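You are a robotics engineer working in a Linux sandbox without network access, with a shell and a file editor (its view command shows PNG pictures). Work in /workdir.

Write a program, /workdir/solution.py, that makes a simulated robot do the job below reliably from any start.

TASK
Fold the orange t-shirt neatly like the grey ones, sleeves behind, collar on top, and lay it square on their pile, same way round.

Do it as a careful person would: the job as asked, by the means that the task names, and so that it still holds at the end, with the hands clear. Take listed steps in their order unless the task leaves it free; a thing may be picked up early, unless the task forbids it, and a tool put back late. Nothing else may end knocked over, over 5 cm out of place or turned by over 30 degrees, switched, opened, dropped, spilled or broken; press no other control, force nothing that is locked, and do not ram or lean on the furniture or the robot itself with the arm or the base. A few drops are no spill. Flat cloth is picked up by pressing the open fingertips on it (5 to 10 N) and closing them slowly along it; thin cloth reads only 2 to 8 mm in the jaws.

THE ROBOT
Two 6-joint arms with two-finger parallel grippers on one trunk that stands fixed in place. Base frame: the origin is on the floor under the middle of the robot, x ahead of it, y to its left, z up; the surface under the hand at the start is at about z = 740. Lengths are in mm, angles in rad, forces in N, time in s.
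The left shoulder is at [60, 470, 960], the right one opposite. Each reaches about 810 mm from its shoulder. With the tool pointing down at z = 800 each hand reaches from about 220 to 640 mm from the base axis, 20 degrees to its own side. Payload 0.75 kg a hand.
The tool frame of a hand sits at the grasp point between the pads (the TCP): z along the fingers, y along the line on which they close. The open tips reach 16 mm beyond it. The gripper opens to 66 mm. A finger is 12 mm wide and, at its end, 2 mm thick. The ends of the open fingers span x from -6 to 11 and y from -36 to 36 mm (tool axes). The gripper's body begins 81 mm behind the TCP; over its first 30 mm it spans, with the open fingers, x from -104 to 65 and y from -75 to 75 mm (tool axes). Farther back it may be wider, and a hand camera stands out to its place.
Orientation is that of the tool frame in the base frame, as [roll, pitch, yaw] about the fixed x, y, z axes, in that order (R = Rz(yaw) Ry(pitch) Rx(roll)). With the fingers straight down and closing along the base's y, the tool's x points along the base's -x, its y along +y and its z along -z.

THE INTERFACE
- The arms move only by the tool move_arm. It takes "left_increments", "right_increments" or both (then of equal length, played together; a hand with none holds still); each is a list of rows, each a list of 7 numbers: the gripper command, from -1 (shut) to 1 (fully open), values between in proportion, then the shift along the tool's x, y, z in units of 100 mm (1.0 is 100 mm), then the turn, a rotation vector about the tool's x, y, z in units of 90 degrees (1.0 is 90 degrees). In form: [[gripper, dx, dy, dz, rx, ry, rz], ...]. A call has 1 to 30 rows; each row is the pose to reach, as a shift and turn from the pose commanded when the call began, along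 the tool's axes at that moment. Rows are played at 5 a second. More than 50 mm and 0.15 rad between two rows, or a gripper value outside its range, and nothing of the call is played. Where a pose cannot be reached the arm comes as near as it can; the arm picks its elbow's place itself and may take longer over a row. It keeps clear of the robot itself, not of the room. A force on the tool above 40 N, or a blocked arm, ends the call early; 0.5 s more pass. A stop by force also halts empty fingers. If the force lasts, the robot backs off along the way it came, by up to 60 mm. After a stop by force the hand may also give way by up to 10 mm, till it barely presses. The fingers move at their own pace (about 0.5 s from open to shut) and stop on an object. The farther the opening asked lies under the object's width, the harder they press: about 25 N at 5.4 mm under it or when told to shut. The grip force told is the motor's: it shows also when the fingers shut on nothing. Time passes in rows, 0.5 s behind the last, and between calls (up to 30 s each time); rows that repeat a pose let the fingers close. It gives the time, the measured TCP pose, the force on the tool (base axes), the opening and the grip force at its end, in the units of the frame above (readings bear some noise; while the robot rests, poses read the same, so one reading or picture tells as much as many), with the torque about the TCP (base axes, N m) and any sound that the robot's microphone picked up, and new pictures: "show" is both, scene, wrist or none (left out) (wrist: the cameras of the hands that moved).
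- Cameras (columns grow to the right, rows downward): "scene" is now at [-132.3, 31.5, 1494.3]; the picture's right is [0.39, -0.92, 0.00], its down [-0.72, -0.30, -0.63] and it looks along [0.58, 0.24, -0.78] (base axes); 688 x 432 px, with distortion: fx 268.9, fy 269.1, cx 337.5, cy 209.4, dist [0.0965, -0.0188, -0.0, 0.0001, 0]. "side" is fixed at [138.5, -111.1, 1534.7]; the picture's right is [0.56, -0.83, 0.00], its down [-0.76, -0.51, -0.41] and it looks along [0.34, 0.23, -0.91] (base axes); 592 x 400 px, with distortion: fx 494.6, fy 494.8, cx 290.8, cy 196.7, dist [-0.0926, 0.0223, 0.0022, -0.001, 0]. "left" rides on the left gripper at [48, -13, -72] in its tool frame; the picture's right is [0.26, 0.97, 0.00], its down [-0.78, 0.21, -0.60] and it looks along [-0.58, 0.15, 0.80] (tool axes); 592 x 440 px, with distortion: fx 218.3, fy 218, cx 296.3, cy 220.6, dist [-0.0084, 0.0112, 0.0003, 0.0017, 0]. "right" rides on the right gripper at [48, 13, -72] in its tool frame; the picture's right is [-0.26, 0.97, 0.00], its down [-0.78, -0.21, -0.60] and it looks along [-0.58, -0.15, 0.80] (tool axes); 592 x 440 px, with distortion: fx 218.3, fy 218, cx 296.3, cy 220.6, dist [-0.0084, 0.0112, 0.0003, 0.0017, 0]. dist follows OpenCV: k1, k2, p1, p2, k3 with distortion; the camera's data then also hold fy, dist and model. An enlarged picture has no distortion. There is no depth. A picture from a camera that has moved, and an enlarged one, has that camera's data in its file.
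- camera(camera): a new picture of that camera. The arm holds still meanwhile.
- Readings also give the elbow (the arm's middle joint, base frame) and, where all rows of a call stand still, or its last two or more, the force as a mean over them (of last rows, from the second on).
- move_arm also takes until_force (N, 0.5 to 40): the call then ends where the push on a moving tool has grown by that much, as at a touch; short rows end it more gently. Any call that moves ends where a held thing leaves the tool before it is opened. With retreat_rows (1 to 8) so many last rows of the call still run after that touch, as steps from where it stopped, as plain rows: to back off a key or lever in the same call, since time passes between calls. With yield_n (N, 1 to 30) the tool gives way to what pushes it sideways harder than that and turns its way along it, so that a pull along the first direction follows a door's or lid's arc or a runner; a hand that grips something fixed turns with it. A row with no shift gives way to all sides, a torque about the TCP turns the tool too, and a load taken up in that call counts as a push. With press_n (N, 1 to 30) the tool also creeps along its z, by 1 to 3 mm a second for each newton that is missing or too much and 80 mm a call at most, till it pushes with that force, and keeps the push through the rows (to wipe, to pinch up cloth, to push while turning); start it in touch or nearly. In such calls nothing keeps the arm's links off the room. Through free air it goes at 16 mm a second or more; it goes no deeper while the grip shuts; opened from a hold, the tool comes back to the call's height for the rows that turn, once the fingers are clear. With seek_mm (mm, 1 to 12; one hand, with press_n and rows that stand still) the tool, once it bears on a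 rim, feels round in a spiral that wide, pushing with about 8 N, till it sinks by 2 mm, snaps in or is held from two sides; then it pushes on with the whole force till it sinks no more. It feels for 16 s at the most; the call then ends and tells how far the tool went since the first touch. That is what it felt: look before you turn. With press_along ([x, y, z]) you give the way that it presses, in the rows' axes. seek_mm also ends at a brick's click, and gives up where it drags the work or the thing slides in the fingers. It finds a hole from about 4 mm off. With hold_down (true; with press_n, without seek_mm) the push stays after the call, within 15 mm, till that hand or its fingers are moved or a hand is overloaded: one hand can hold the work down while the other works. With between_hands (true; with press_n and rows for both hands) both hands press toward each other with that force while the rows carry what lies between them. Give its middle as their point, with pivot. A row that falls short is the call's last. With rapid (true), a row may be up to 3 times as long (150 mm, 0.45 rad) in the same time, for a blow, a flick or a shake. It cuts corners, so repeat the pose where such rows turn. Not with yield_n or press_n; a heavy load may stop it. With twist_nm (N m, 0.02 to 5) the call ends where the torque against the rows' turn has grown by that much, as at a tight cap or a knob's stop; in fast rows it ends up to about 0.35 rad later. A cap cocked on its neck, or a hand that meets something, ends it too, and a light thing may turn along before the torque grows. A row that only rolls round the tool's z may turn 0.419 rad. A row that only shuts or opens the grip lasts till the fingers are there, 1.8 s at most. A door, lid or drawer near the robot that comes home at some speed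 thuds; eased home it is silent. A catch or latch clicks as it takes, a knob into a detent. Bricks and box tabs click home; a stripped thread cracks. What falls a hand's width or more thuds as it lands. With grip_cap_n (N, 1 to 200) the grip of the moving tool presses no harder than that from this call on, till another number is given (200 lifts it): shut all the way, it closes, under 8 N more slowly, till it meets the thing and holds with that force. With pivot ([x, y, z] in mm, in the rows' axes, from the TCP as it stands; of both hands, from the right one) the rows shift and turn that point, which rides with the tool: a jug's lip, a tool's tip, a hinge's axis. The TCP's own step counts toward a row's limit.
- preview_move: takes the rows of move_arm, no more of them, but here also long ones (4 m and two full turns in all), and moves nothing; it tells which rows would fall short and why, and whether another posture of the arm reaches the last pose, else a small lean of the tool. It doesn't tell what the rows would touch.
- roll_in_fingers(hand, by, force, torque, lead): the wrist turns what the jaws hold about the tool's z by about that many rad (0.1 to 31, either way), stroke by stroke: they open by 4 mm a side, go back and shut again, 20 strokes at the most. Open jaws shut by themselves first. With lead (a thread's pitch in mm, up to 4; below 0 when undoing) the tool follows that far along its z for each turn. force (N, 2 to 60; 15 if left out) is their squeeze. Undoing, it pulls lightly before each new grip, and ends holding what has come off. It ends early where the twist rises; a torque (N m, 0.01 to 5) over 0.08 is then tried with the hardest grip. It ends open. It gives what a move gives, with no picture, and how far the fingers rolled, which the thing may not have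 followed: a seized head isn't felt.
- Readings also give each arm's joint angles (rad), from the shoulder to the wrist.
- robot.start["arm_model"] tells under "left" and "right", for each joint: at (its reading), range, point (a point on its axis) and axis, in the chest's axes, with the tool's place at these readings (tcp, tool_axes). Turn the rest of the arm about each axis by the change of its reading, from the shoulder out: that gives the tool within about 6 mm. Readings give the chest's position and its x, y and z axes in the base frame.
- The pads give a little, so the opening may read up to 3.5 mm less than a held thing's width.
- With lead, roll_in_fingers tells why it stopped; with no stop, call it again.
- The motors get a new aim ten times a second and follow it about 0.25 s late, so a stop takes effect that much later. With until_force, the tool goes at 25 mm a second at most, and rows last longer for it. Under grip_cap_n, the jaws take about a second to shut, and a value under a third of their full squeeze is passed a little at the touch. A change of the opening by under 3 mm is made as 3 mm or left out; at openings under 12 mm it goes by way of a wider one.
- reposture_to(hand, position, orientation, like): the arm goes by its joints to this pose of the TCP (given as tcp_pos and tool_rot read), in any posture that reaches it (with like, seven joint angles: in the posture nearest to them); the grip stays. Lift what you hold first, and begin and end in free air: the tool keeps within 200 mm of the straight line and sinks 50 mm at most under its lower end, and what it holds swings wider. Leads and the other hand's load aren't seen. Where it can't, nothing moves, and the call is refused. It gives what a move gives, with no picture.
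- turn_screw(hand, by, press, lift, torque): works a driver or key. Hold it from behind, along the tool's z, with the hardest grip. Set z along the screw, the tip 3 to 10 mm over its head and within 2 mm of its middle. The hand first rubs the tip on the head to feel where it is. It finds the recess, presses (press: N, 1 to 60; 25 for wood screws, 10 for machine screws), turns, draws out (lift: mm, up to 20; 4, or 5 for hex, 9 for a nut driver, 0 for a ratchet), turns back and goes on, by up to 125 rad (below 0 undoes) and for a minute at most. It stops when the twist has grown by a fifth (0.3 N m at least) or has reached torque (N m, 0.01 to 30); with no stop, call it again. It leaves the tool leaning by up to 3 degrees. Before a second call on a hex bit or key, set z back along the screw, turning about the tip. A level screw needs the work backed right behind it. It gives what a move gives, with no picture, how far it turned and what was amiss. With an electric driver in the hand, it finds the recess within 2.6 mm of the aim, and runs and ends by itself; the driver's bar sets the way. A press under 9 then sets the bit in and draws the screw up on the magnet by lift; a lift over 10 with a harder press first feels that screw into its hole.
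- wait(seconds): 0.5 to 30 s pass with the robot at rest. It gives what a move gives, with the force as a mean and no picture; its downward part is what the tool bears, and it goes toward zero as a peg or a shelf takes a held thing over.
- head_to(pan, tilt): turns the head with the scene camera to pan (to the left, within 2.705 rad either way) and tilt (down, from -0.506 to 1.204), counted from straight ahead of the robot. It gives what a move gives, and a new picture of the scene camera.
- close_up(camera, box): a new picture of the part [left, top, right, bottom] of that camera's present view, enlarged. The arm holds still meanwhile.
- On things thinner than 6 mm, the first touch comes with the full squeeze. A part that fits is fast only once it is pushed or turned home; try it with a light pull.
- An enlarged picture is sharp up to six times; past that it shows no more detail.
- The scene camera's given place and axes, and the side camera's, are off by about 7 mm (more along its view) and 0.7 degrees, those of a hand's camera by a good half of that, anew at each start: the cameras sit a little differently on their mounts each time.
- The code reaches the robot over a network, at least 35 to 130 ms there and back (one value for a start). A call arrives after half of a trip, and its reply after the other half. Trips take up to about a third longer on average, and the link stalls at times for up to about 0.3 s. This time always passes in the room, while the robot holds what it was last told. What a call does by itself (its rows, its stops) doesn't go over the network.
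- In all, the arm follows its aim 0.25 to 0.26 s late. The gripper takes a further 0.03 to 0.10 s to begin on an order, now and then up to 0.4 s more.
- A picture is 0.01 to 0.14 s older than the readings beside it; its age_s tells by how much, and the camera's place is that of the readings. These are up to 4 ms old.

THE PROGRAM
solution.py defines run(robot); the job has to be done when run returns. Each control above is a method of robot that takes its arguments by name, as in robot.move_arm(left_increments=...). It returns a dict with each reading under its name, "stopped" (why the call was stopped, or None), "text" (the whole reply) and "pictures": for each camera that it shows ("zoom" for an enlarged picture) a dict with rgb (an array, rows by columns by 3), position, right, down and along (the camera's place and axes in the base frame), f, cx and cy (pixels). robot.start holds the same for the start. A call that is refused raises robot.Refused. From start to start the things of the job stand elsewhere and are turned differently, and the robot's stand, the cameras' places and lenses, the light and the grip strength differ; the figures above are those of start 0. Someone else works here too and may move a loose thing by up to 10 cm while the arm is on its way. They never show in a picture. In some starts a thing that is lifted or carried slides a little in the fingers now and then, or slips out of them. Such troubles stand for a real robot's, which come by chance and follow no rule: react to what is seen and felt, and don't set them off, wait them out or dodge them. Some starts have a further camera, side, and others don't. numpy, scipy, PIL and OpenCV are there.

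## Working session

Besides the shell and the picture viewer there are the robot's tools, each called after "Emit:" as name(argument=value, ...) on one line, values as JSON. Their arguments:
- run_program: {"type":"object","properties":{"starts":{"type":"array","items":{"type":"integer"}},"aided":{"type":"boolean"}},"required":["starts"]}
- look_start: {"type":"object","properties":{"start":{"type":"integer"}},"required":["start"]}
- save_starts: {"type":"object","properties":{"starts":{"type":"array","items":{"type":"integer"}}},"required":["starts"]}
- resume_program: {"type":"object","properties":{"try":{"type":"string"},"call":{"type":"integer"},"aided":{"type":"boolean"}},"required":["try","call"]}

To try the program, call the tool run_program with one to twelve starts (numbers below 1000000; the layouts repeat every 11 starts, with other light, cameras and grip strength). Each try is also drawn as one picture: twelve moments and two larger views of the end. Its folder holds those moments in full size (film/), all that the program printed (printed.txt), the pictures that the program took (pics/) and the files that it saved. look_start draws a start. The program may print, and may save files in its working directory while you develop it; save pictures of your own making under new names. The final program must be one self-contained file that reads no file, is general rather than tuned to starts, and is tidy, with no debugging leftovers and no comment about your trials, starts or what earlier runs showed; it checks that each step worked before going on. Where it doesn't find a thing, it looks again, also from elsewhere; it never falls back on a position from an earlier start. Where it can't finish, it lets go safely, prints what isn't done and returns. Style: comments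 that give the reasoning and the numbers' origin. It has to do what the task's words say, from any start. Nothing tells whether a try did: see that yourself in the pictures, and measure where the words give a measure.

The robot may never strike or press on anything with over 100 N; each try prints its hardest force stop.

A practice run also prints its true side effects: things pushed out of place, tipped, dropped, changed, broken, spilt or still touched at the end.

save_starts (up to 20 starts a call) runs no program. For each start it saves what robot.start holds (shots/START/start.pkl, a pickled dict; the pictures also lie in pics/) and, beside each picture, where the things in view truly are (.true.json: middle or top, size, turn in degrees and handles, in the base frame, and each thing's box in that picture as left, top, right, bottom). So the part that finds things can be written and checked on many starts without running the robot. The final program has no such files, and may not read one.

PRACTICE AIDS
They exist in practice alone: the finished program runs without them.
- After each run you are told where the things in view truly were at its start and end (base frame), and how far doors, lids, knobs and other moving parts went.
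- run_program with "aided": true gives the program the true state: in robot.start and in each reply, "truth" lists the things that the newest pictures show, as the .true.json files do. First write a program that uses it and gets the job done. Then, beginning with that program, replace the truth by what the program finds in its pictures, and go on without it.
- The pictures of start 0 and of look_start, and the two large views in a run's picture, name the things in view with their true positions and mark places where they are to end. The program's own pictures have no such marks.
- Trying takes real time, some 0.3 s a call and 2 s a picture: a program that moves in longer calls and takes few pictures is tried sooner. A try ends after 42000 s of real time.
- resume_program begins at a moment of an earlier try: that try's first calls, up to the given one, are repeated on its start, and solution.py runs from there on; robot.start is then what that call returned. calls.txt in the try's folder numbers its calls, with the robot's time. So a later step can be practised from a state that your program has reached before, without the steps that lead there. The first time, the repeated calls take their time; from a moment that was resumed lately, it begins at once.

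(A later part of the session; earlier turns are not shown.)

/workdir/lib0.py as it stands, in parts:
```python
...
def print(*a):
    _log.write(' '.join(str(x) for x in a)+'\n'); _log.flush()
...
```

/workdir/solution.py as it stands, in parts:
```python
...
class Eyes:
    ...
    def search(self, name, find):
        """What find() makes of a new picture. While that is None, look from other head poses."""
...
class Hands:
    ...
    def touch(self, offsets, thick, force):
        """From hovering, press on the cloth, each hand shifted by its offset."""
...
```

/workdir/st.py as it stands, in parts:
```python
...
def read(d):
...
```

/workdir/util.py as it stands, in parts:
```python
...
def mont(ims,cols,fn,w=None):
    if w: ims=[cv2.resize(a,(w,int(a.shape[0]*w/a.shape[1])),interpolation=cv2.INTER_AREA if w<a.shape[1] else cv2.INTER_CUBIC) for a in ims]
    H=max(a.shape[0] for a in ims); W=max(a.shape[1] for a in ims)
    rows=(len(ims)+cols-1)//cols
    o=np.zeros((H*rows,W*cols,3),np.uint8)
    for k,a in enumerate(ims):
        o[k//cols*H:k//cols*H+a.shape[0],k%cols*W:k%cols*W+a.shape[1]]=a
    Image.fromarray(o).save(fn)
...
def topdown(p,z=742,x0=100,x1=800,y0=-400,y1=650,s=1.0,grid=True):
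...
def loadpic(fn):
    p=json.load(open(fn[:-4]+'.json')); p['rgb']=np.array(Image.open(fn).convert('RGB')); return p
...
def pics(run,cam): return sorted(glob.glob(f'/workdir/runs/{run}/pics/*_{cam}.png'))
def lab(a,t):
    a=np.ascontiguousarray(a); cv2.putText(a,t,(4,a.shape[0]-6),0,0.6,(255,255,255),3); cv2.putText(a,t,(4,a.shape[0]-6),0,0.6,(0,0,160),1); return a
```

Emit:
run_program(starts=[260,261,262,263,264,265,266,267,268,269,270,282], aided=true)

```text
start 260: the program ran to its end; ended at 89 s after 63 calls; force stops 0; side effects: none; picture: runs/053_start260/film.png
truly, at the start (base frame, mm): orange t-shirt middle [418.0, -24.0, 742.0], its own corners (two of the hem, then the upper outer ends) [[184.0, -187.0, 742.0], [189.0, 146.0, 742.0], [537.0, 227.0, 743.0], [529.0, -278.0, 743.0]], the middle of its top edge [621.0, -27.0, 742.0], 100% lying open; folded grey t-shirt middle [342.0, 379.0, 771.0], turned -87.0 degrees; folded grey t-shirt middle [352.0, 384.0, 750.0], turned -90.0 degrees
truly, at the end (base frame, mm): orange t-shirt middle [505.0, -66.0, 748.0], its own corners (two of the hem, then the upper outer ends) [[283.0, -99.0, 765.0], [293.0, -21.0, 758.0], [576.0, -123.0, 755.0], [603.0, -26.0, 752.0]], the middle of its top edge [706.0, -88.0, 742.0], 53% lying open; folded grey t-shirt middle [342.0, 379.0, 771.0], turned -87.0 degrees; folded grey t-shirt middle [352.0, 384.0, 750.0], turned -90.0 degrees

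start 261: the program ran to its end; ended at 78 s after 59 calls; force stops 0; side effects: none; picture: runs/053_start261/film.png
truly, at the start (base frame, mm): orange t-shirt middle [455.0, -37.0, 742.0], its own corners (two of the hem, then the upper outer ends) [[222.0, -202.0, 742.0], [225.0, 131.0, 742.0], [572.0, 214.0, 743.0], [568.0, -290.0, 743.0]], the middle of its top edge [658.0, -38.0, 742.0], 100% lying open; folded grey t-shirt middle [345.0, 372.0, 771.0], turned -86.0 degrees; folded grey t-shirt middle [357.0, 378.0, 750.0], turned -89.0 degrees
truly, at the end (base frame, mm): orange t-shirt middle [508.0, -61.0, 747.0], its own corners (two of the hem, then the upper outer ends) [[285.0, -84.0, 749.0], [293.0, 32.0, 761.0], [603.0, -99.0, 754.0], [611.0, -32.0, 754.0]], the middle of its top edge [706.0, -79.0, 742.0], 57% lying open; folded grey t-shirt middle [345.0, 372.0, 771.0], turned -86.0 degrees; folded grey t-shirt middle [357.0, 378.0, 750.0], turned -89.0 degrees

start 262: the program ran to its end; ended at 89 s after 61 calls; force stops 0; side effects: none; picture: runs/053_start262/film.png
truly, at the start (base frame, mm): orange t-shirt middle [486.0, 80.0, 742.0], its own corners (two of the hem, then the upper outer ends) [[262.0, -96.0, 742.0], [248.0, 236.0, 742.0], [590.0, 337.0, 743.0], [612.0, -167.0, 743.0]], the middle of its top edge [689.0, 89.0, 742.0], 100% lying open; folded grey t-shirt middle [361.0, 460.0, 771.0], turned -86.0 degrees; folded grey t-shirt middle [374.0, 466.0, 750.0], turned -89.0 degrees
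truly, at the end (base frame, mm): orange t-shirt middle [508.0, 72.0, 747.0], its own corners (two of the hem, then the upper outer ends) [[296.0, 10.0, 755.0], [286.0, 89.0, 760.0], [610.0, 33.0, 759.0], [602.0, 120.0, 756.0]], the middle of its top edge [707.0, 100.0, 742.0], 55% lying open; folded grey t-shirt middle [361.0, 460.0, 771.0], turned -86.0 degrees; folded grey t-shirt middle [374.0, 466.0, 750.0], turned -89.0 degrees

start 263: the program ran to its end; ended at 90 s after 60 calls; force stops 0; side effects: none; picture: runs/053_start263/film.png
truly, at the start (base frame, mm): orange t-shirt middle [440.0, -12.0, 742.0], its own corners (two of the hem, then the upper outer ends) [[205.0, -174.0, 742.0], [212.0, 159.0, 742.0], [560.0, 238.0, 743.0], [550.0, -267.0, 743.0]], the middle of its top edge [643.0, -16.0, 742.0], 100% lying open; folded grey t-shirt middle [335.0, 375.0, 771.0], turned -89.0 degrees; folded grey t-shirt middle [345.0, 379.0, 750.0], turned -91.0 degrees
truly, at the end (base frame, mm): orange t-shirt middle [508.0, -59.0, 747.0], its own corners (two of the hem, then the upper outer ends) [[289.0, -81.0, 755.0], [301.0, 13.0, 754.0], [608.0, -102.0, 754.0], [611.0, -25.0, 763.0]], the middle of its top edge [707.0, -81.0, 742.0], 56% lying open; folded grey t-shirt middle [335.0, 375.0, 771.0], turned -89.0 degrees; folded grey t-shirt middle [345.0, 379.0, 750.0], turned -91.0 degrees

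start 264: the program ran to its end; ended at 86 s after 54 calls; force stops 0; side effects: none; picture: runs/053_start264/film.png
truly, at the start (base frame, mm): orange t-shirt middle [443.0, 36.0, 742.0], its own corners (two of the hem, then the upper outer ends) [[205.0, -121.0, 742.0], [218.0, 211.0, 742.0], [568.0, 283.0, 743.0], [548.0, -221.0, 743.0]], the middle of its top edge [646.0, 28.0, 742.0], 100% lying open; folded grey t-shirt middle [369.0, 414.0, 771.0], turned -87.0 degrees; folded grey t-shirt middle [380.0, 419.0, 750.0], turned -90.0 degrees
truly, at the end (base frame, mm): orange t-shirt middle [506.0, 62.0, 747.0], its own corners (two of the hem, then the upper outer ends) [[295.0, 22.0, 758.0], [302.0, 67.0, 756.0], [620.0, 29.0, 762.0], [616.0, 105.0, 754.0]], the middle of its top edge [702.0, 81.0, 742.0], 54% lying open; folded grey t-shirt middle [369.0, 414.0, 771.0], turned -87.0 degrees; folded grey t-shirt middle [380.0, 419.0, 750.0], turned -90.0 degrees

start 265: the program ran to its end; ended at 79 s after 55 calls; force stops 0; side effects: none; picture: runs/053_start265/film.png
truly, at the start (base frame, mm): orange t-shirt middle [436.0, 63.0, 742.0], its own corners (two of the hem, then the upper outer ends) [[223.0, -126.0, 742.0], [189.0, 205.0, 742.0], [525.0, 325.0, 743.0], [576.0, -177.0, 743.0]], the middle of its top edge [638.0, 83.0, 742.0], 100% lying open; folded grey t-shirt middle [364.0, 461.0, 771.0], turned -87.0 degrees; folded grey t-shirt middle [375.0, 467.0, 750.0], turned -90.0 degrees
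truly, at the end (base frame, mm): orange t-shirt middle [503.0, 62.0, 747.0], its own corners (two of the hem, then the upper outer ends) [[289.0, 0.0, 757.0], [291.0, 88.0, 763.0], [610.0, 22.0, 758.0], [596.0, 110.0, 755.0]], the middle of its top edge [702.0, 80.0, 742.0], 54% lying open; folded grey t-shirt middle [364.0, 461.0, 771.0], turned -87.0 degrees; folded grey t-shirt middle [375.0, 467.0, 750.0], turned -90.0 degrees

start 266: the program ran to its end; ended at 74 s after 55 calls; force stops 0; side effects: none; picture: runs/053_start266/film.png
truly, at the start (base frame, mm): orange t-shirt middle [445.0, -40.0, 742.0], its own corners (two of the hem, then the upper outer ends) [[223.0, -219.0, 742.0], [205.0, 114.0, 742.0], [546.0, 219.0, 743.0], [574.0, -285.0, 743.0]], the middle of its top edge [648.0, -28.0, 742.0], 100% lying open; folded grey t-shirt middle [362.0, 358.0, 771.0], turned -88.0 degrees; folded grey t-shirt middle [373.0, 363.0, 750.0], turned -90.0 degrees
truly, at the end (base frame, mm): orange t-shirt middle [507.0, -70.0, 747.0], its own corners (two of the hem, then the upper outer ends) [[298.0, -80.0, 756.0], [301.0, -22.0, 755.0], [601.0, -119.0, 756.0], [617.0, -45.0, 752.0]], the middle of its top edge [706.0, -88.0, 742.0], 55% lying open; folded grey t-shirt middle [362.0, 358.0, 771.0], turned -88.0 degrees; folded grey t-shirt middle [373.0, 363.0, 750.0], turned -90.0 degrees

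start 267: the program ran to its end; ended at 79 s after 54 calls; force stops 0; side effects: none; picture: runs/053_start267/film.png
truly, at the start (base frame, mm): orange t-shirt middle [428.0, 32.0, 742.0], its own corners (two of the hem, then the upper outer ends) [[190.0, -124.0, 742.0], [204.0, 208.0, 742.0], [554.0, 279.0, 743.0], [532.0, -225.0, 743.0]], the middle of its top edge [631.0, 23.0, 742.0], 100% lying open; folded grey t-shirt middle [332.0, 424.0, 771.0], turned -89.0 degrees; folded grey t-shirt middle [342.0, 427.0, 750.0], turned -92.0 degrees
truly, at the end (base frame, mm): orange t-shirt middle [505.0, 62.0, 747.0], its own corners (two of the hem, then the upper outer ends) [[290.0, 7.0, 754.0], [296.0, 74.0, 766.0], [610.0, 32.0, 763.0], [603.0, 110.0, 755.0]], the middle of its top edge [703.0, 81.0, 742.0], 55% lying open; folded grey t-shirt middle [332.0, 424.0, 771.0], turned -89.0 degrees; folded grey t-shirt middle [342.0, 427.0, 750.0], turned -92.0 degrees

start 268: the program ran to its end; ended at 73 s after 57 calls; force stops 0; side effects: none; picture: runs/053_start268/film.png
truly, at the start (base frame, mm): orange t-shirt middle [418.0, 38.0, 742.0], its own corners (two of the hem, then the upper outer ends) [[190.0, -133.0, 742.0], [183.0, 200.0, 742.0], [528.0, 293.0, 743.0], [538.0, -212.0, 743.0]], the middle of its top edge [621.0, 42.0, 742.0], 100% lying open; folded grey t-shirt middle [373.0, 429.0, 771.0], turned -87.0 degrees; folded grey t-shirt middle [384.0, 435.0, 750.0], turned -90.0 degrees
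truly, at the end (base frame, mm): orange t-shirt middle [503.0, 72.0, 747.0], its own corners (two of the hem, then the upper outer ends) [[297.0, 34.0, 755.0], [288.0, 85.0, 762.0], [621.0, 56.0, 752.0], [600.0, 122.0, 757.0]], the middle of its top edge [700.0, 83.0, 742.0], 53% lying open; folded grey t-shirt middle [373.0, 429.0, 771.0], turned -87.0 degrees; folded grey t-shirt middle [384.0, 435.0, 750.0], turned -90.0 degrees

start 269: the program ran to its end; ended at 100 s after 63 calls; force stops 0; side effects: none; picture: runs/053_start269/film.png
truly, at the start (base frame, mm): orange t-shirt middle [428.0, 31.0, 742.0], its own corners (two of the hem, then the upper outer ends) [[187.0, -121.0, 742.0], [208.0, 211.0, 742.0], [558.0, 275.0, 743.0], [527.0, -228.0, 743.0]], the middle of its top edge [631.0, 18.0, 742.0], 100% lying open; folded grey t-shirt middle [336.0, 409.0, 771.0], turned -91.0 degrees; folded grey t-shirt middle [346.0, 410.0, 750.0], turned -94.0 degrees
truly, at the end (base frame, mm): orange t-shirt middle [505.0, 57.0, 747.0], its own corners (two of the hem, then the upper outer ends) [[300.0, -10.0, 752.0], [303.0, 73.0, 758.0], [608.0, 28.0, 770.0], [607.0, 110.0, 747.0]], the middle of its top edge [705.0, 82.0, 742.0], 56% lying open; folded grey t-shirt middle [336.0, 409.0, 771.0], turned -91.0 degrees; folded grey t-shirt middle [346.0, 410.0, 750.0], turned -94.0 degrees

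start 270: the program ran to its end; ended at 74 s after 54 calls; force stops 0; side effects: none; picture: runs/053_start270/film.png
truly, at the start (base frame, mm): orange t-shirt middle [444.0, 75.0, 742.0], its own corners (two of the hem, then the upper outer ends) [[204.0, -80.0, 742.0], [221.0, 253.0, 742.0], [572.0, 321.0, 743.0], [546.0, -183.0, 743.0]], the middle of its top edge [647.0, 64.0, 742.0], 100% lying open; folded grey t-shirt middle [385.0, 475.0, 771.0], turned -89.0 degrees; folded grey t-shirt middle [395.0, 479.0, 750.0], turned -91.0 degrees
truly, at the end (base frame, mm): orange t-shirt middle [506.0, 55.0, 747.0], its own corners (two of the hem, then the upper outer ends) [[294.0, -17.0, 751.0], [306.0, 80.0, 778.0], [609.0, 25.0, 754.0], [605.0, 95.0, 755.0]], the middle of its top edge [704.0, 70.0, 742.0], 56% lying open; folded grey t-shirt middle [385.0, 475.0, 771.0], turned -89.0 degrees; folded grey t-shirt middle [395.0, 479.0, 750.0], turned -91.0 degrees

start 282: the program ran to its end; ended at 78 s after 57 calls; force stops 0; side effects: none; picture: runs/053_start282/film.png
truly, at the start (base frame, mm): orange t-shirt middle [418.0, -24.0, 742.0], its own corners (two of the hem, then the upper outer ends) [[184.0, -187.0, 742.0], [189.0, 146.0, 742.0], [537.0, 226.0, 743.0], [529.0, -278.0, 743.0]], the middle of its top edge [621.0, -27.0, 742.0], 100% lying open; folded grey t-shirt middle [342.0, 379.0, 771.0], turned -87.0 degrees; folded grey t-shirt middle [353.0, 384.0, 750.0], turned -90.0 degrees
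truly, at the end (base frame, mm): orange t-shirt middle [508.0, -67.0, 747.0], its own corners (two of the hem, then the upper outer ends) [[289.0, -70.0, 765.0], [309.0, -11.0, 762.0], [585.0, -121.0, 753.0], [616.0, -4.0, 770.0]], the middle of its top edge [708.0, -96.0, 742.0], 48% lying open; folded grey t-shirt middle [342.0, 379.0, 771.0], turned -87.0 degrees; folded grey t-shirt middle [353.0, 384.0, 750.0], turned -90.0 degrees
```

```bash
cd /workdir && cp solution_052.py solution.py; cat > r53.py <<'E'
import sys,re,glob,numpy as np
for d in sorted(glob.glob(f'runs/{sys.argv[1]}_start*')):
    L=open(d+'/log.txt').read().split('\n'); s=int(d.split('start')[1]); roll={}; touch={}; out=[]
    for l in L:
        if l.startswith('   roll'): a=l.split(); roll[a[1][0]]=(float(a[2]),re.search(r'\[(.*?)\]',l)[1].split()[:2],float(a[-2]),float(a[-1]))
        if l.startswith(('MISSED','INTERR','CUT')): out.append(l[:40])
        m=re.match(r'(press|trim|pinch)\s+t=([\d.]+) (\w) p=\[(.*?)\] e=\[(.*?)\] tilt=(\d+) F=\[(.*?)\] w=([\d.]+) ff=([\d.]+)',l)
        if not m: continue
        p,e,F=(np.array(m[k].split(),float) for k in (4,5,7)); h=m[3]
        if m[1]!='pinch': touch[h]=(p[2],F[2])
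        elif h in touch and h in roll:
            t=touch.pop(h); cuff=p[0]>500; side=(1 if h=='l' else -1)*(1 if cuff else -1); r=roll[h]
            sg=np.sign(np.sin(np.radians(r[2]))*side)  # closing direction outward?
            out.append(f"{'cuff' if cuff else 'hem'}-{h} inward {-sg*r[0]:+.1f} z{t[0]:.0f} w{m[8]}")
    print(s,s%11,' | '.join(out))
E
python3 r53.py 053; python3 - <<'E'
from util import *
ims=[]
for d in sorted(glob.glob('runs/053_start*')):
    p=loadpic(pics(d[5:],'zoom')[-1])
    ims.append(lab(topdown(p,z=748,x0=250,x1=760,y0=-200,y1=200,s=0.85,grid=False),d[-3:]))
mont(ims,4,'tmp.png')
E
```

```text
260 7 cuff-l inward +6.6 z748 w3.5 | hem-r inward -0.4 z742 w2.6 | hem-l inward -7.6 z751 w2.5 | cuff-r inward +1.9 z744 w2.8
261 8 cuff-l inward +0.6 z744 w4.0 | hem-r inward -5.6 z747 w2.4 | hem-l inward -0.9 z744 w1.8 | cuff-r inward +4.6 z746 w3.1
262 9 hem-l inward -1.7 z744 w2.9 | cuff-r inward +2.5 z744 w3.5 | cuff-l inward +2.2 z745 w2.6 | hem-r inward -4.2 z745 w1.9
263 10 cuff-l inward +1.5 z745 w3.4 | hem-r inward -0.3 z737 w1.6 | hem-l inward -2.6 z746 w2.9 | cuff-r inward +1.0 z742 w3.8
264 0 hem-l inward +2.0 z743 w2.3 | cuff-r inward -0.9 z743 w2.7 | cuff-l inward -2.5 z745 w2.3 | hem-r inward +2.2 z744 w3.1
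265 1 hem-l inward +0.9 z744 w1.6 | cuff-r inward +4.4 z746 w3.9 | cuff-l inward -0.6 z744 w3.1 | hem-r inward -5.6 z748 w3.1
266 2 cuff-l inward -2.1 z743 w2.3 | hem-r inward -0.1 z743 w2.9 | hem-l inward +1.7 z742 w2.9 | cuff-r inward +0.1 z746 w2.7
267 3 hem-l inward -0.5 z743 w3.1 | cuff-r inward -1.3 z743 w3.7 | cuff-l inward -0.0 z744 w3.1 | hem-r inward -1.3 z743 w3.7
268 4 hem-l inward +3.1 z746 w2.6 | cuff-r inward +3.7 z743 w3.1 | cuff-l inward -3.5 z746 w3.1 | hem-r inward -2.6 z742 w3.6
269 5 hem-l inward -0.5 z742 w2.0 | cuff-r inward +4.9 z746 w2.5 | cuff-l inward -1.0 z744 w2.8 | hem-r inward -3.8 z747 w2.2
270 6 hem-l inward -3.0 z743 w2.0 | cuff-r inward -1.3 z744 w3.7 | cuff-l inward +3.0 z745 w3.7 | hem-r inward +0.8 z745 w3.7
282 7 cuff-l inward +6.4 z748 w4.0 | hem-r inward -4.4 z744 w3.6 | hem-l inward -7.6 z751 w3.2 | cuff-r inward +2.5 z743 w2.3
```

View /workdir/tmp.png

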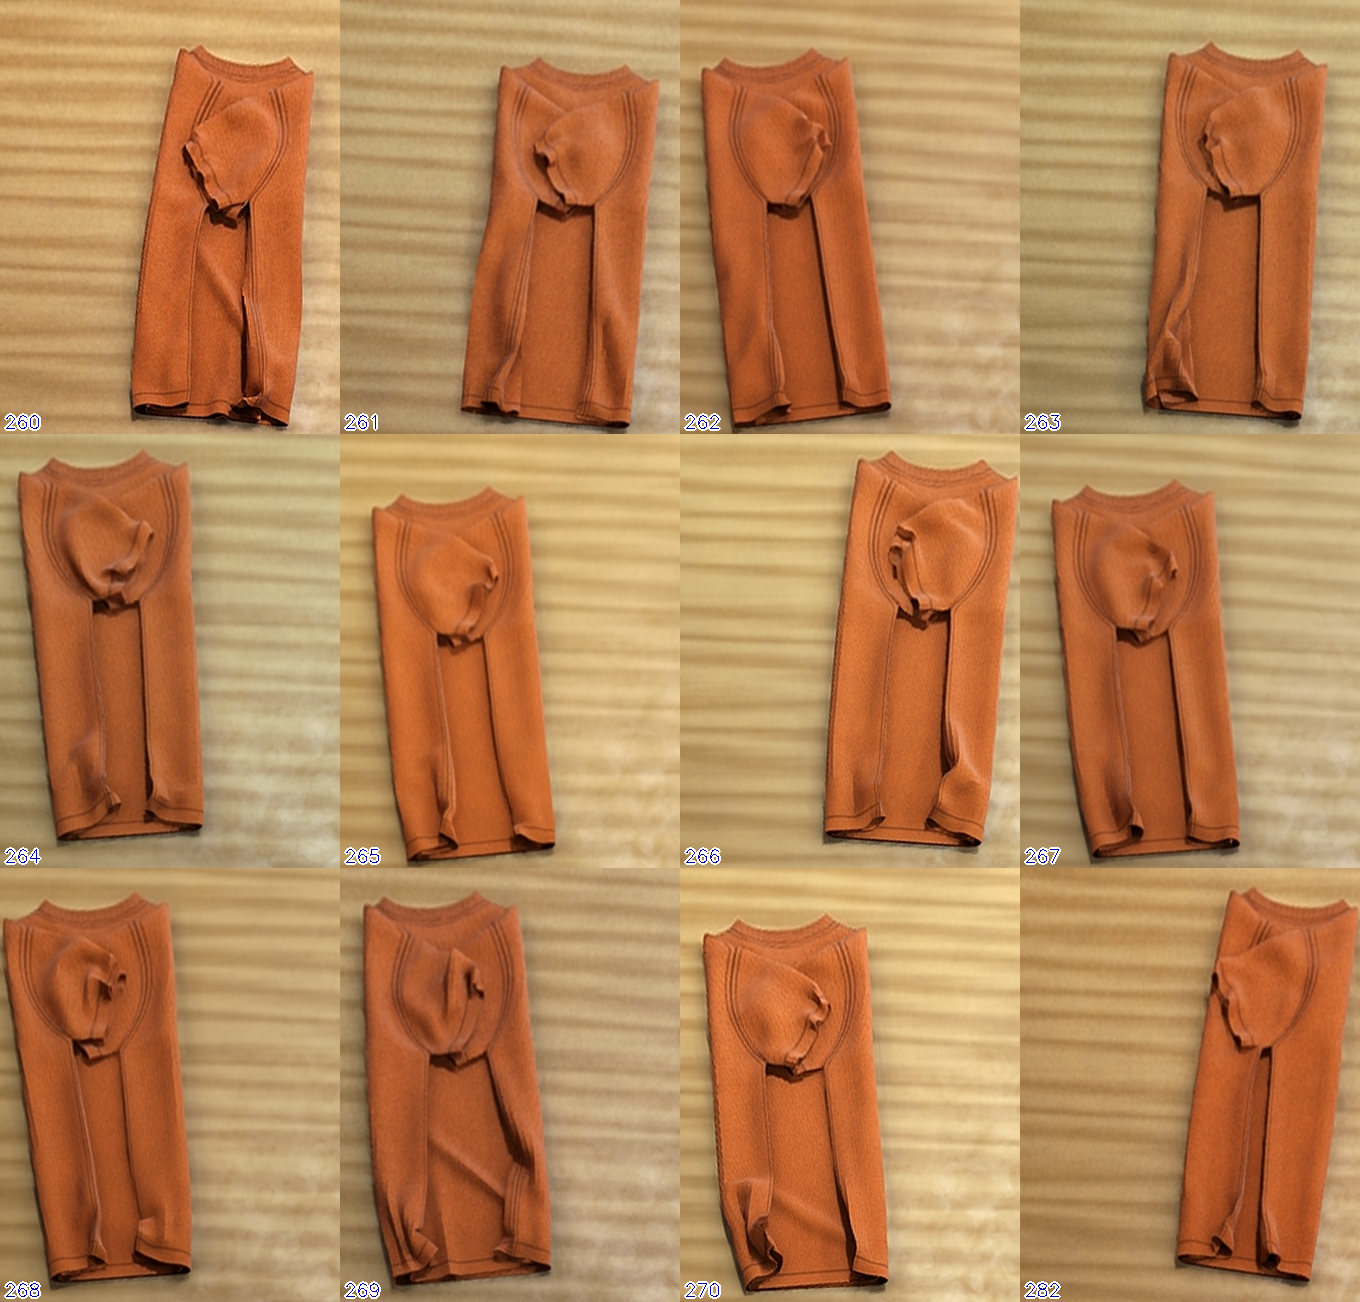

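```bash
cd /workdir && python3 disp.py 053; for s in 282 260; do echo == $s; grep -v "^ZOOM\|TRUTH folded\|^park\|   offset" runs/053_start$s/log.txt | sed -n '/^slide/,$p' | cut -c1-175 | sed 's/TRUTH orange t-sh//' | grep -v "^ {" | head -70; done
```

```text
0 053 264 -1 dz cuff 0.0 hem -0.3 hem moved 9 shoulder moved -11 cuff v -36 w 2.3 endz 757 Fz 3.0
1 053 265 -1 dz cuff 2.3 hem 0.2 hem moved -8 shoulder moved -18 cuff v -45 w 3.9 endz 759 Fz 3.2
2 053 266 1 dz cuff -0.5 hem 0.3 hem moved 6 shoulder moved -2 cuff v -45 w 2.3 endz 758 Fz 2.4
3 053 267 -1 dz cuff 0.3 hem -1.1 hem moved -7 shoulder moved -25 cuff v -41 w 3.7 endz 759 Fz 2.9
4 053 268 -1 dz cuff -0.3 hem 2.7 hem moved 20 shoulder moved 6 cuff v -49 w 3.1 endz 760 Fz 2.8
5 053 269 -1 dz cuff 3.3 hem -0.6 hem moved 4 shoulder moved -1 cuff v -40 w 2.5 endz 760 Fz 3.9
6 053 270 -1 dz cuff 0.7 hem 1.5 hem moved -3 shoulder moved -14 cuff v -41 w 3.7 endz 760 Fz 2.9
7 053 260 1 dz cuff 4.5 hem -2.3 hem moved -16 shoulder moved -20 cuff v -54 w 3.5 endz 759 Fz 2.8
7 053 282 1 dz cuff 4.5 hem 0.5 hem moved 10 shoulder moved -3 cuff v -61 w 4.0 endz 759 Fz 3.9
8 053 261 1 dz cuff 1.0 hem 3.2 hem moved -11 shoulder moved -28 cuff v -33 w 3.7 endz 758 Fz 2.5
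9 053 262 -1 dz cuff -0.3 hem 0.7 hem moved -8 shoulder moved -22 cuff v -40 w 3.5 endz 760 Fz 2.8
10 053 263 1 dz cuff 1.6 hem -7.8 hem moved -20 shoulder moved -33 cuff v -32 w 3.4 endz 758 Fz 2.0
== 282
slide      t=15.4 l p=[650.5  96.5 755.2] e=[ -1.9 -10.1   8.4] tilt=33 F=[-11.8   6.2   6.4] w=51.1 ff=0.3
slide      t=15.4 r p=[ 651.8 -172.6  744.6] e=[0.8 8.7 6.4] tilt=22 F=[-11.5  -4.5   6.1] w=49.9 ff=0.2
rise       t=16.8 l p=[618.2 125.3 832.6] e=[ -0.1  -2.3 -14.2] tilt=31 F=[10.1 -6.5 -1.3] w=50.9 ff=0.2
rise       t=16.8 r p=[ 613.7 -196.4  824. ] e=[ -1.4   2.4 -14.2] tilt=20 F=[10.2  5.3 -0.9] w=49.9 ff=0.1
aside [0. 0. 0.]
shirt F(291,-48,-1.7) 1 1
aside [0. 0. 0.]
across 506.1630691399256
shirt F(292,-45,-1.1) 0.9903225806451613 out 247.30084955088225
look_down_on t=24.0 l p=[630.5 184.5 861.4] e=[-1.4 -2.7  0.4] tilt=17 F=[-12.4   7.2   0. ] w=50.9 ff=0.1
look_down_on t=24.0 r p=[305.8 112.1 859.8] e=[ 1.2 -1.2 -1.2] tilt=17 F=[ -5.1 -12.7  -0.2] w=51.8 ff=0.1
hover      t=25.9 l p=[633.  182.7 768. ] e=[ 1.2 -4.5  6.4] tilt=18 F=[ 2.7 -1.3  2.4] w=50.9 ff=0.1
hover      t=25.9 r p=[306.7 114.3 765.7] e=[2.  1.  4.2] tilt=17 F=[0.4 2.7 1.5] w=51.8 ff=0.0
   changed 0
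   sight left [-8. 20.  0.]
   sight right [-10.  10.   0.]
   roll left -6.4 [ -3. -10.   0.] 70 -0.4584
   roll right 4.4 [-6.  4.  0.] 139 -0.573
press_by_sight t=27.6 l p=[631.3 185.9 758.4] e=[-0.6 -1.3 -3.2] tilt=19 F=[ 6.8 -3.1 -0.3] w=50.9 ff=0.1
press_by_sight t=27.6 r p=[305.9 110.7 750.3] e=[  1.3  -2.6 -11.2] tilt=16 F=[ 4.3 10.2 -2.9] w=51.8 ff=0.0
touch      t=29.2 l p=[624.5 204.6 771. ] e=[ 0.3 -3.3  7.5] tilt=19 F=[ 1.6 -0.2  2.9] w=50.9 ff=0.1
touch      t=29.2 r p=[296.4 123.  769.1] e=[ 2.6 -1.9  0.9] tilt=17 F=[-2.7 -7.7  1.6] w=51.8 ff=0.1
press      t=30.9 l p=[624.  204.6 748.3] e=[-0.2 -3.4  6.8] tilt=19 F=[-8.7  3.6  7.2] w=50.9 ff=0.1
press      t=30.9 r p=[297.2 123.9 748.2] e=[ 3.3 -1.   2. ] tilt=17 F=[-1.7 -4.8  2.2] w=51.8 ff=0.1
trim       t=32.1 r p=[297.4 124.9 745.9] e=[ 3.5 -0.   3.9] tilt=18 F=[-0.4 -1.7  2.3] w=51.8 ff=0.1
trim       t=33.4 r p=[297.8 125.2 744.1] e=[4.  0.3 6.2] tilt=18 F=[-3.3 -8.6  6.5] w=51.8 ff=0.1
   sight left [-4. 23.  0.]
   miss left [3.5 5.8 0. ]
   sight right [-10.   8.   0.]
   miss right [-3.2 -3.9  0. ]
pinch      t=36.7 l p=[610.6 183.1 759.8] e=[ -4.    1.4 -15.8] tilt=18 F=[ 7.6 -3.2 -3.1] w=4.0 ff=7.1
pinch      t=36.7 r p=[314.4 103.4 753. ] e=[ -1.   -2.8 -18.9] tilt=16 F=[ 3.8  8.5 -4.6] w=3.6 ff=8.5
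fold_side  t=38.7 l p=[582.6 288.4 751.7] e=[-2.5 -3.8 -7.3] tilt=1 F=[-6.1  2.4 -1.5] w=4.0 ff=6.7
fold_side  t=38.7 r p=[298.6 184.1 756.5] e=[ 3.5 -4.7 -2.5] tilt=32 F=[ -4.7 -10.7   2.5] w=3.6 ff=8.5
fold_side  t=41.8 l p=[605.   80.  758.7] e=[-2.3 -0.5  0.7] tilt=28 F=[-9.1  7.4  3.9] w=4.0 ff=6.8
fold_side  t=41.8 r p=[307.7  85.6 769.2] e=[1.4 2.6 4.2] tilt=45 F=[0.1 0.  0.9] w=3.6 ff=7.7
release    t=44.8 r p=[301.   25.3 897.4] e=[ 1.8  5.  -8.1] tilt=44 F=[ 3.4  6.2 -2.4] w=21.4 ff=0.1
release    t=44.8 l p=[564.4  52.1 896.4] e=[  1.3  -0.7 -13.8] tilt=28 F=[11.3 -7.8 -0.5] w=21.8 ff=0.0
aside [-7.  15.5  0. ]
across 345.7332117828664
shirt F(276,42,3.9) 0.9840933191940615 out 86.24962199713369
aside [-7.  15.5  0. ]
across 345.40034287021786
shirt F(276,42,3.9) 0.985153764581124 out 260.5391787676044
look_down_on t=52.8 l p=[ 295.4 -115.   862.9] e=[-1.1  0.1  1.9] tilt=17 F=[-4.2 13.8 -1.9] w=50.8 ff=0.1
look_down_on t=52.8 r p=[ 634.1 -184.7  862.3] e=[1.4 0.6 1.3] tilt=17 F=[-0.4  0.6  1.8] w=51.5 ff=0.1
hover      t=54.9 l p=[ 297.4 -116.8  767.4] e=[ 0.9 -1.7  5.9] tilt=17 F=[ 0.5 -1.   2.3] w=50.8 ff=0.0
hover      t=54.9 r p=[ 635.2 -183.2  767.7] e=[2.5 2.  6.2] tilt=17 F=[2.1 1.3 1.5] w=51.5 ff=0.0
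   changed 0
   sight left [-12.  -2.   0.]
   sight right [-8.  8.  0.]
   roll left -7.6 [ -8. -10.   0.] 44 0.1146
   roll right 2.5 [-1.  4.  0.] 113 0.2865
press_by_sight t=56.6 l p=[ 295.9 -113.2  750.9] e=[ -0.5   1.8 -10.6] tilt=17 F=[  4.5 -12.1  -1. ] w=50.8 ff=0.1
press_by_sight t=56.6 r p=[ 632.7 -181.3  763.8] e=[-0.   3.9  2.3] tilt=17 F=[-8.5 -4.1  2.1] w=51.5 ff=0.1
touch      t=58.4 l p=[ 287.8 -119.3  773.7] e=[ 3.  -1.2  5.9] tilt=19 F=[ 0.1 -0.6  2.2] w=50.8 ff=0.1
touch      t=58.4 r p=[ 626.5 -177.8  766.1] e=[1.8 1.8 6. ] tilt=17 F=[ 1.8 -0.2  2.5] w=51.5 ff=0.1
press      t=60.1 l p=[ 287.4 -118.2  751.1] e=[ 2.7 -0.   5.3] tilt=18 F=[-1.8  5.6  4.6] w=50.8 ff=0.1
press      t=60.1 r p=[ 626.1 -177.8  743.4] e=[1.5 1.8 5.3] tilt=17 F=[-5.4 -2.5  4.2] w=51.5 ff=0.0
trim       t=61.3 l p=[ 288.  -119.   751.1] e=[ 3.2 -0.9  7.7] tilt=19 F=[-1.7  4.   6. ] w=50.8 ff=0.4
trim       t=61.3 r p=[ 626.7 -177.5  743.2] e=[2.  2.1 7.8] tilt=17 F=[-6.2 -3.5  6. ] w=51.5 ff=0.0
   sight left [-12.   3.   0.]
   miss left [-3.5  7.   0. ]
   sight right [-8.  9.  0.]
   miss right [-2.   1.3  0. ]
pinch      t=64.6 l p=[303.5 -94.5 760.3] e=[ -1.7   3.8 -17.1] tilt=17 F=[ 1.5 -4.2 -4.4] w=3.2 ff=7.1
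pinch      t=64.6 r p=[ 610.4 -157.   750.6] e=[ -3.4  -3.2 -18.8] tilt=16 F=[ 3.9  2.4 -3.7] w=2.3 ff=32.7
fold_side  t=67.2 l p=[ 300.1 -200.4  759.8] e=[4.8 2.5 0.8] tilt=36 F=[-5.3 13.1  2.1] w=3.2 ff=7.5
fold_side  t=67.2 r p=[ 588.2 -307.5  745.9] e=[ -2.5   4.7 -13.1] tilt=1 F=[10.6  4.1 -3.8] w=2.3 ff=33.1
fold_side  t=70.2 l p=[310.7 -93.2 772.9] e=[ 3.5 -3.4  7.9] tilt=46 F=[ 1.2 -0.9  2.2] w=3.1 ff=7.2
== 260
slide      t=16.9 l p=[657.7  95.2 756.3] e=[-1.4 -9.5  8.3] tilt=36 F=[-12.9   6.    4.8] w=51.1 ff=0.1
slide      t=16.9 r p=[ 654.6 -147.   745.1] e=[-2.5  5.8  7.4] tilt=27 F=[-12.   -5.7   5.4] w=49.6 ff=0.4
rise       t=18.2 l p=[624.1 121.5 834.5] e=[ -0.8  -4.  -13.5] tilt=34 F=[10.5 -6.7 -2.3] w=51.0 ff=0.1
rise       t=18.2 r p=[ 621.1 -171.4  822.4] e=[ -0.7   0.2 -15.4] tilt=26 F=[10.4  5.6 -1.7] w=49.5 ff=0.1
aside [0. 0. 0.]
shirt F(294,-19,-0.5) 1 1
aside [0. 0. 0.]
across 508.9832560367846
shirt F(294,-18,-0.4) 0.9946120689655172 out 250.5258312790492
look_down_on t=26.1 l p=[630.9 217.3 858.8] e=[-0.1 -0.4 -2.2] tilt=13 F=[-12.4   5.4  -0.4] w=49.0 ff=0.0
look_down_on t=26.1 r p=[303.2 139.9 860.7] e=[-1.9  0.2 -0.3] tilt=24 F=[ -4.7 -13.   -0.5] w=50.5 ff=0.0
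hover      t=27.9 l p=[633.7 215.7 766. ] e=[ 2.6 -1.9  5. ] tilt=13 F=[ 1.7 -1.   2.2] w=49.0 ff=0.0
hover      t=27.9 r p=[304.4 142.3 766.8] e=[-0.8  2.6  4.3] tilt=24 F=[-0.2 -0.6  2.6] w=50.5 ff=0.1
   changed 0
   sight left [24. -7.  0.]
   sight right [ 12. -10.   0.]
   roll left -6.6 [ -4. -10.   0.] 71 -0.6303
   roll right 0.4 [0. 1. 0.] 140 -0.573
press_by_sight t=29.7 l p=[630.3 216.9 757.5] e=[-0.8 -0.7 -3.5] tilt=14 F=[ 7.8 -2.6 -0.1] w=49.0 ff=0.1
press_by_sight t=29.7 r p=[303.5 139.3 757.6] e=[-1.6 -0.4 -4.8] tilt=24 F=[1.3 4.7 0.3] w=50.5 ff=0.0
touch      t=31.4 l p=[655.  207.3 768.5] e=[-0.6 -3.8  5.5] tilt=19 F=[ 1.9 -1.2  2.3] w=49.0 ff=0.0
touch      t=31.4 r p=[320.5 130.3 767.9] e=[2.4 0.3 2.5] tilt=24 F=[0.5 1.4 2.1] w=50.5 ff=0.0
press      t=33.0 l p=[655.  207.1 748.3] e=[-0.6 -4.   7.3] tilt=19 F=[-9.9  3.8  5.9] w=49.0 ff=0.1
press      t=33.0 r p=[319.5 128.6 744.5] e=[ 1.4 -1.3  1.2] tilt=24 F=[-2.3 -5.2  2.7] w=50.5 ff=0.0
trim       t=34.2 r p=[320.  129.  742.3] e=[ 1.9 -1.   2.7] tilt=24 F=[-2.7 -6.   3.7] w=50.5 ff=0.2
trim       t=35.3 r p=[320.5 130.4 742.6] e=[2.4 0.4 6.1] tilt=24 F=[-0.2  0.2  3.3] w=50.5 ff=0.4
trim       t=36.5 r p=[321.1 131.2 742.3] e=[3.  1.3 9.2] tilt=25 F=[-1.1 -2.9  6.6] w=50.5 ff=0.2
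   sight left [22. -4.  0.]
   miss left [-2.2  6.5  0. ]
   sight right [16. -9.  0.]
   miss right [ 0.1 -0.5  0. ]
pinch      t=39.7 l p=[640.9 186.6 752.2] e=[ -5.4   1.9 -22.8] tilt=17 F=[ 1.9 -1.  -5.3] w=3.5 ff=4.0
pinch      t=39.7 r p=[338.9 107.6 749.4] e=[ -0.8  -3.9 -17.8] tilt=23 F=[ 4.4  9.8 -4.2] w=2.6 ff=27.2
fold_side  t=41.7 l p=[585.2 283.9 745.9] e=[ -5.2  -5.1 -13.1] tilt=1 F=[12.3 -4.6 -3.1] w=3.5 ff=3.5
fold_side  t=41.7 r p=[296.6 186.1 758.1] e=[ 4.  -3.9 -0.9] tilt=32 F=[ -4.2 -11.7   2.7] w=2.6 ff=27.3
fold_side  t=44.9 l p=[611.1  75.1 759.2] e=[-1.8  0.2  1.2] tilt=30 F=[-8.9  6.8  2.8] w=3.5 ff=3.7
fold_side  t=44.9 r p=[305.2  94.7 768.6] e=[2.2 3.5 3.6] tilt=45 F=[0.2 0.3 2.5] w=2.5 ff=26.6
release    t=48.3 r p=[296.   30.1 896.9] e=[ 0.1  1.6 -8.6] tilt=44 F=[ 4.   6.2 -3.6] w=22.3 ff=0.2
release    t=48.3 l p=[568.5  48.4 894. ] e=[  1.4  -0.2 -15. ] tilt=30 F=[ 9.  -7.3 -1.4] w=22.2 ff=0.0
aside [19.  -6.5  0. ]
across 346.13919339374627
shirt F(281,39,5.2) 0.8874734607218684 out 93.1025794142741
aside [19.  -6.5  0. ]
across 346.56736185741033
shirt F(281,39,5.2) 0.8937300743889479 out 258.17339722273135
look_down_on t=56.5 l p=[ 304.1 -118.7  860.6] e=[-0.1  0.1 -0.4] tilt=19 F=[-5.  11.6 -1.4] w=50.0 ff=0.1
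look_down_on t=56.5 r p=[ 639.5 -181.   861.3] e=[-1.4 -2.4  0.3] tilt=20 F=[-11.5  -5.7  -1.7] w=50.0 ff=0.1
hover      t=58.4 l p=[ 304.6 -120.4  764.5] e=[ 0.4 -1.6  2.7] tilt=19 F=[-2.5  4.6  1.6] w=50.0 ff=0.0
hover      t=58.4 r p=[ 641.2 -180.2  767.1] e=[ 0.2 -1.6  5.2] tilt=20 F=[-0.4 -0.7  2. ] w=50.0 ff=0.0
   changed 0
   sight left [-15.  -3.   0.]
   sight right [-6.  0.  0.]
   roll left -7.6 [-10.  -8.   0.] 45 0.1146
   roll right 1.9 [-3.  2.  0.] 114 0.0573
press_by_sight t=60.0 l p=[ 304.2 -117.3  751.1] e=[ -0.    1.5 -10.7] tilt=19 F=[  5.  -14.1  -1.8] w=49.9 ff=0.1
press_by_sight t=60.0 r p=[ 639.7 -178.4  762.8] e=[-1.3  0.3  0.9] tilt=20 F=[-11.3  -5.7   1.6] w=50.0 ff=0.1
touch      t=61.5 l p=[ 289.8 -124.9  772.6] e=[ 0.6 -2.3  4.4] tilt=20 F=[ 1.  -0.7  1.9] w=50.0 ff=0.0
press      t=63.1 l p=[ 289.6 -125.1  751.3] e=[ 0.4 -2.5  5.1] tilt=20 F=[-2.3  6.   5.1] w=50.0 ff=0.0
press      t=63.1 r p=[ 638.  -179.2  744. ] e=[ 2.3 -0.4  4.7] tilt=20 F=[1.6 0.6 2.3] w=50.0 ff=0.0
trim       t=64.3 l p=[ 290.6 -126.   751.5] e=[ 1.3 -3.3  7.4] tilt=21 F=[-1.1  2.3  5.4] w=50.0 ff=0.4
trim       t=64.3 r p=[ 638.8 -178.7  743.7] e=[3.1 0.1 8.5] tilt=21 F=[-0.5 -0.4  5.3] w=49.9 ff=0.0
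trim       t=65.5 l p=[ 290.6 -126.   751.4] e=[ 1.3 -3.3  9.2] tilt=21 F=[-2.1  4.   7.3] w=50.0 ff=0.3
trim       t=65.5 r p=[ 639.4 -178.3  743.7] e=[ 3.7  0.4 10.3] tilt=21 F=[0.3 0.1 5.8] w=49.9 ff=0.0
   sight left [-15.   2.   0.]
   miss left [-1.4  9.2  0. ]
   sight right [-5.  0.  0.]
   miss right [-3.4 -0.3  0. ]
press_by_sight t=67.2 l p=[ 289.6 -113.8  767. ] e=[ 1.8 -0.3  4.8] tilt=20 F=[ 2.1 -3.6  1.6] w=50.0 ff=0.1
press      t=68.8 l p=[ 290.4 -115.3  751.4] e=[ 2.6 -1.9  9.2] tilt=20 F=[-3.8  9.6  8.2] w=50.0 ff=0.0
   sight left [-13.   2.   0.]
```

```bash
cd /workdir && python3 - <<'E'
from util import *
ims=[]
for s in (282,260,261):
    P=pics(f'053_start{s}','zoom'); print([p.split('/')[-1][:3] for p in P])
    for k in (6,9):
        ims.append(lab(topdown(loadpic(P[k]),z=746,x0=250,x1=770,y0=-250,y1=250,s=0.9,grid=False),f'{s} {k}'))
mont(ims[::2]+ims[1::2],3,'tmp.png')
E
```

```text
['003', '004', '007', '015', '016', '022', '041', '042', '048', '065', '066', '067']
['003', '004', '007', '017', '018', '024', '044', '045', '051', '073', '074', '075']
['003', '004', '007', '013', '014', '020', '043', '044', '050', '067', '068', '069']
```

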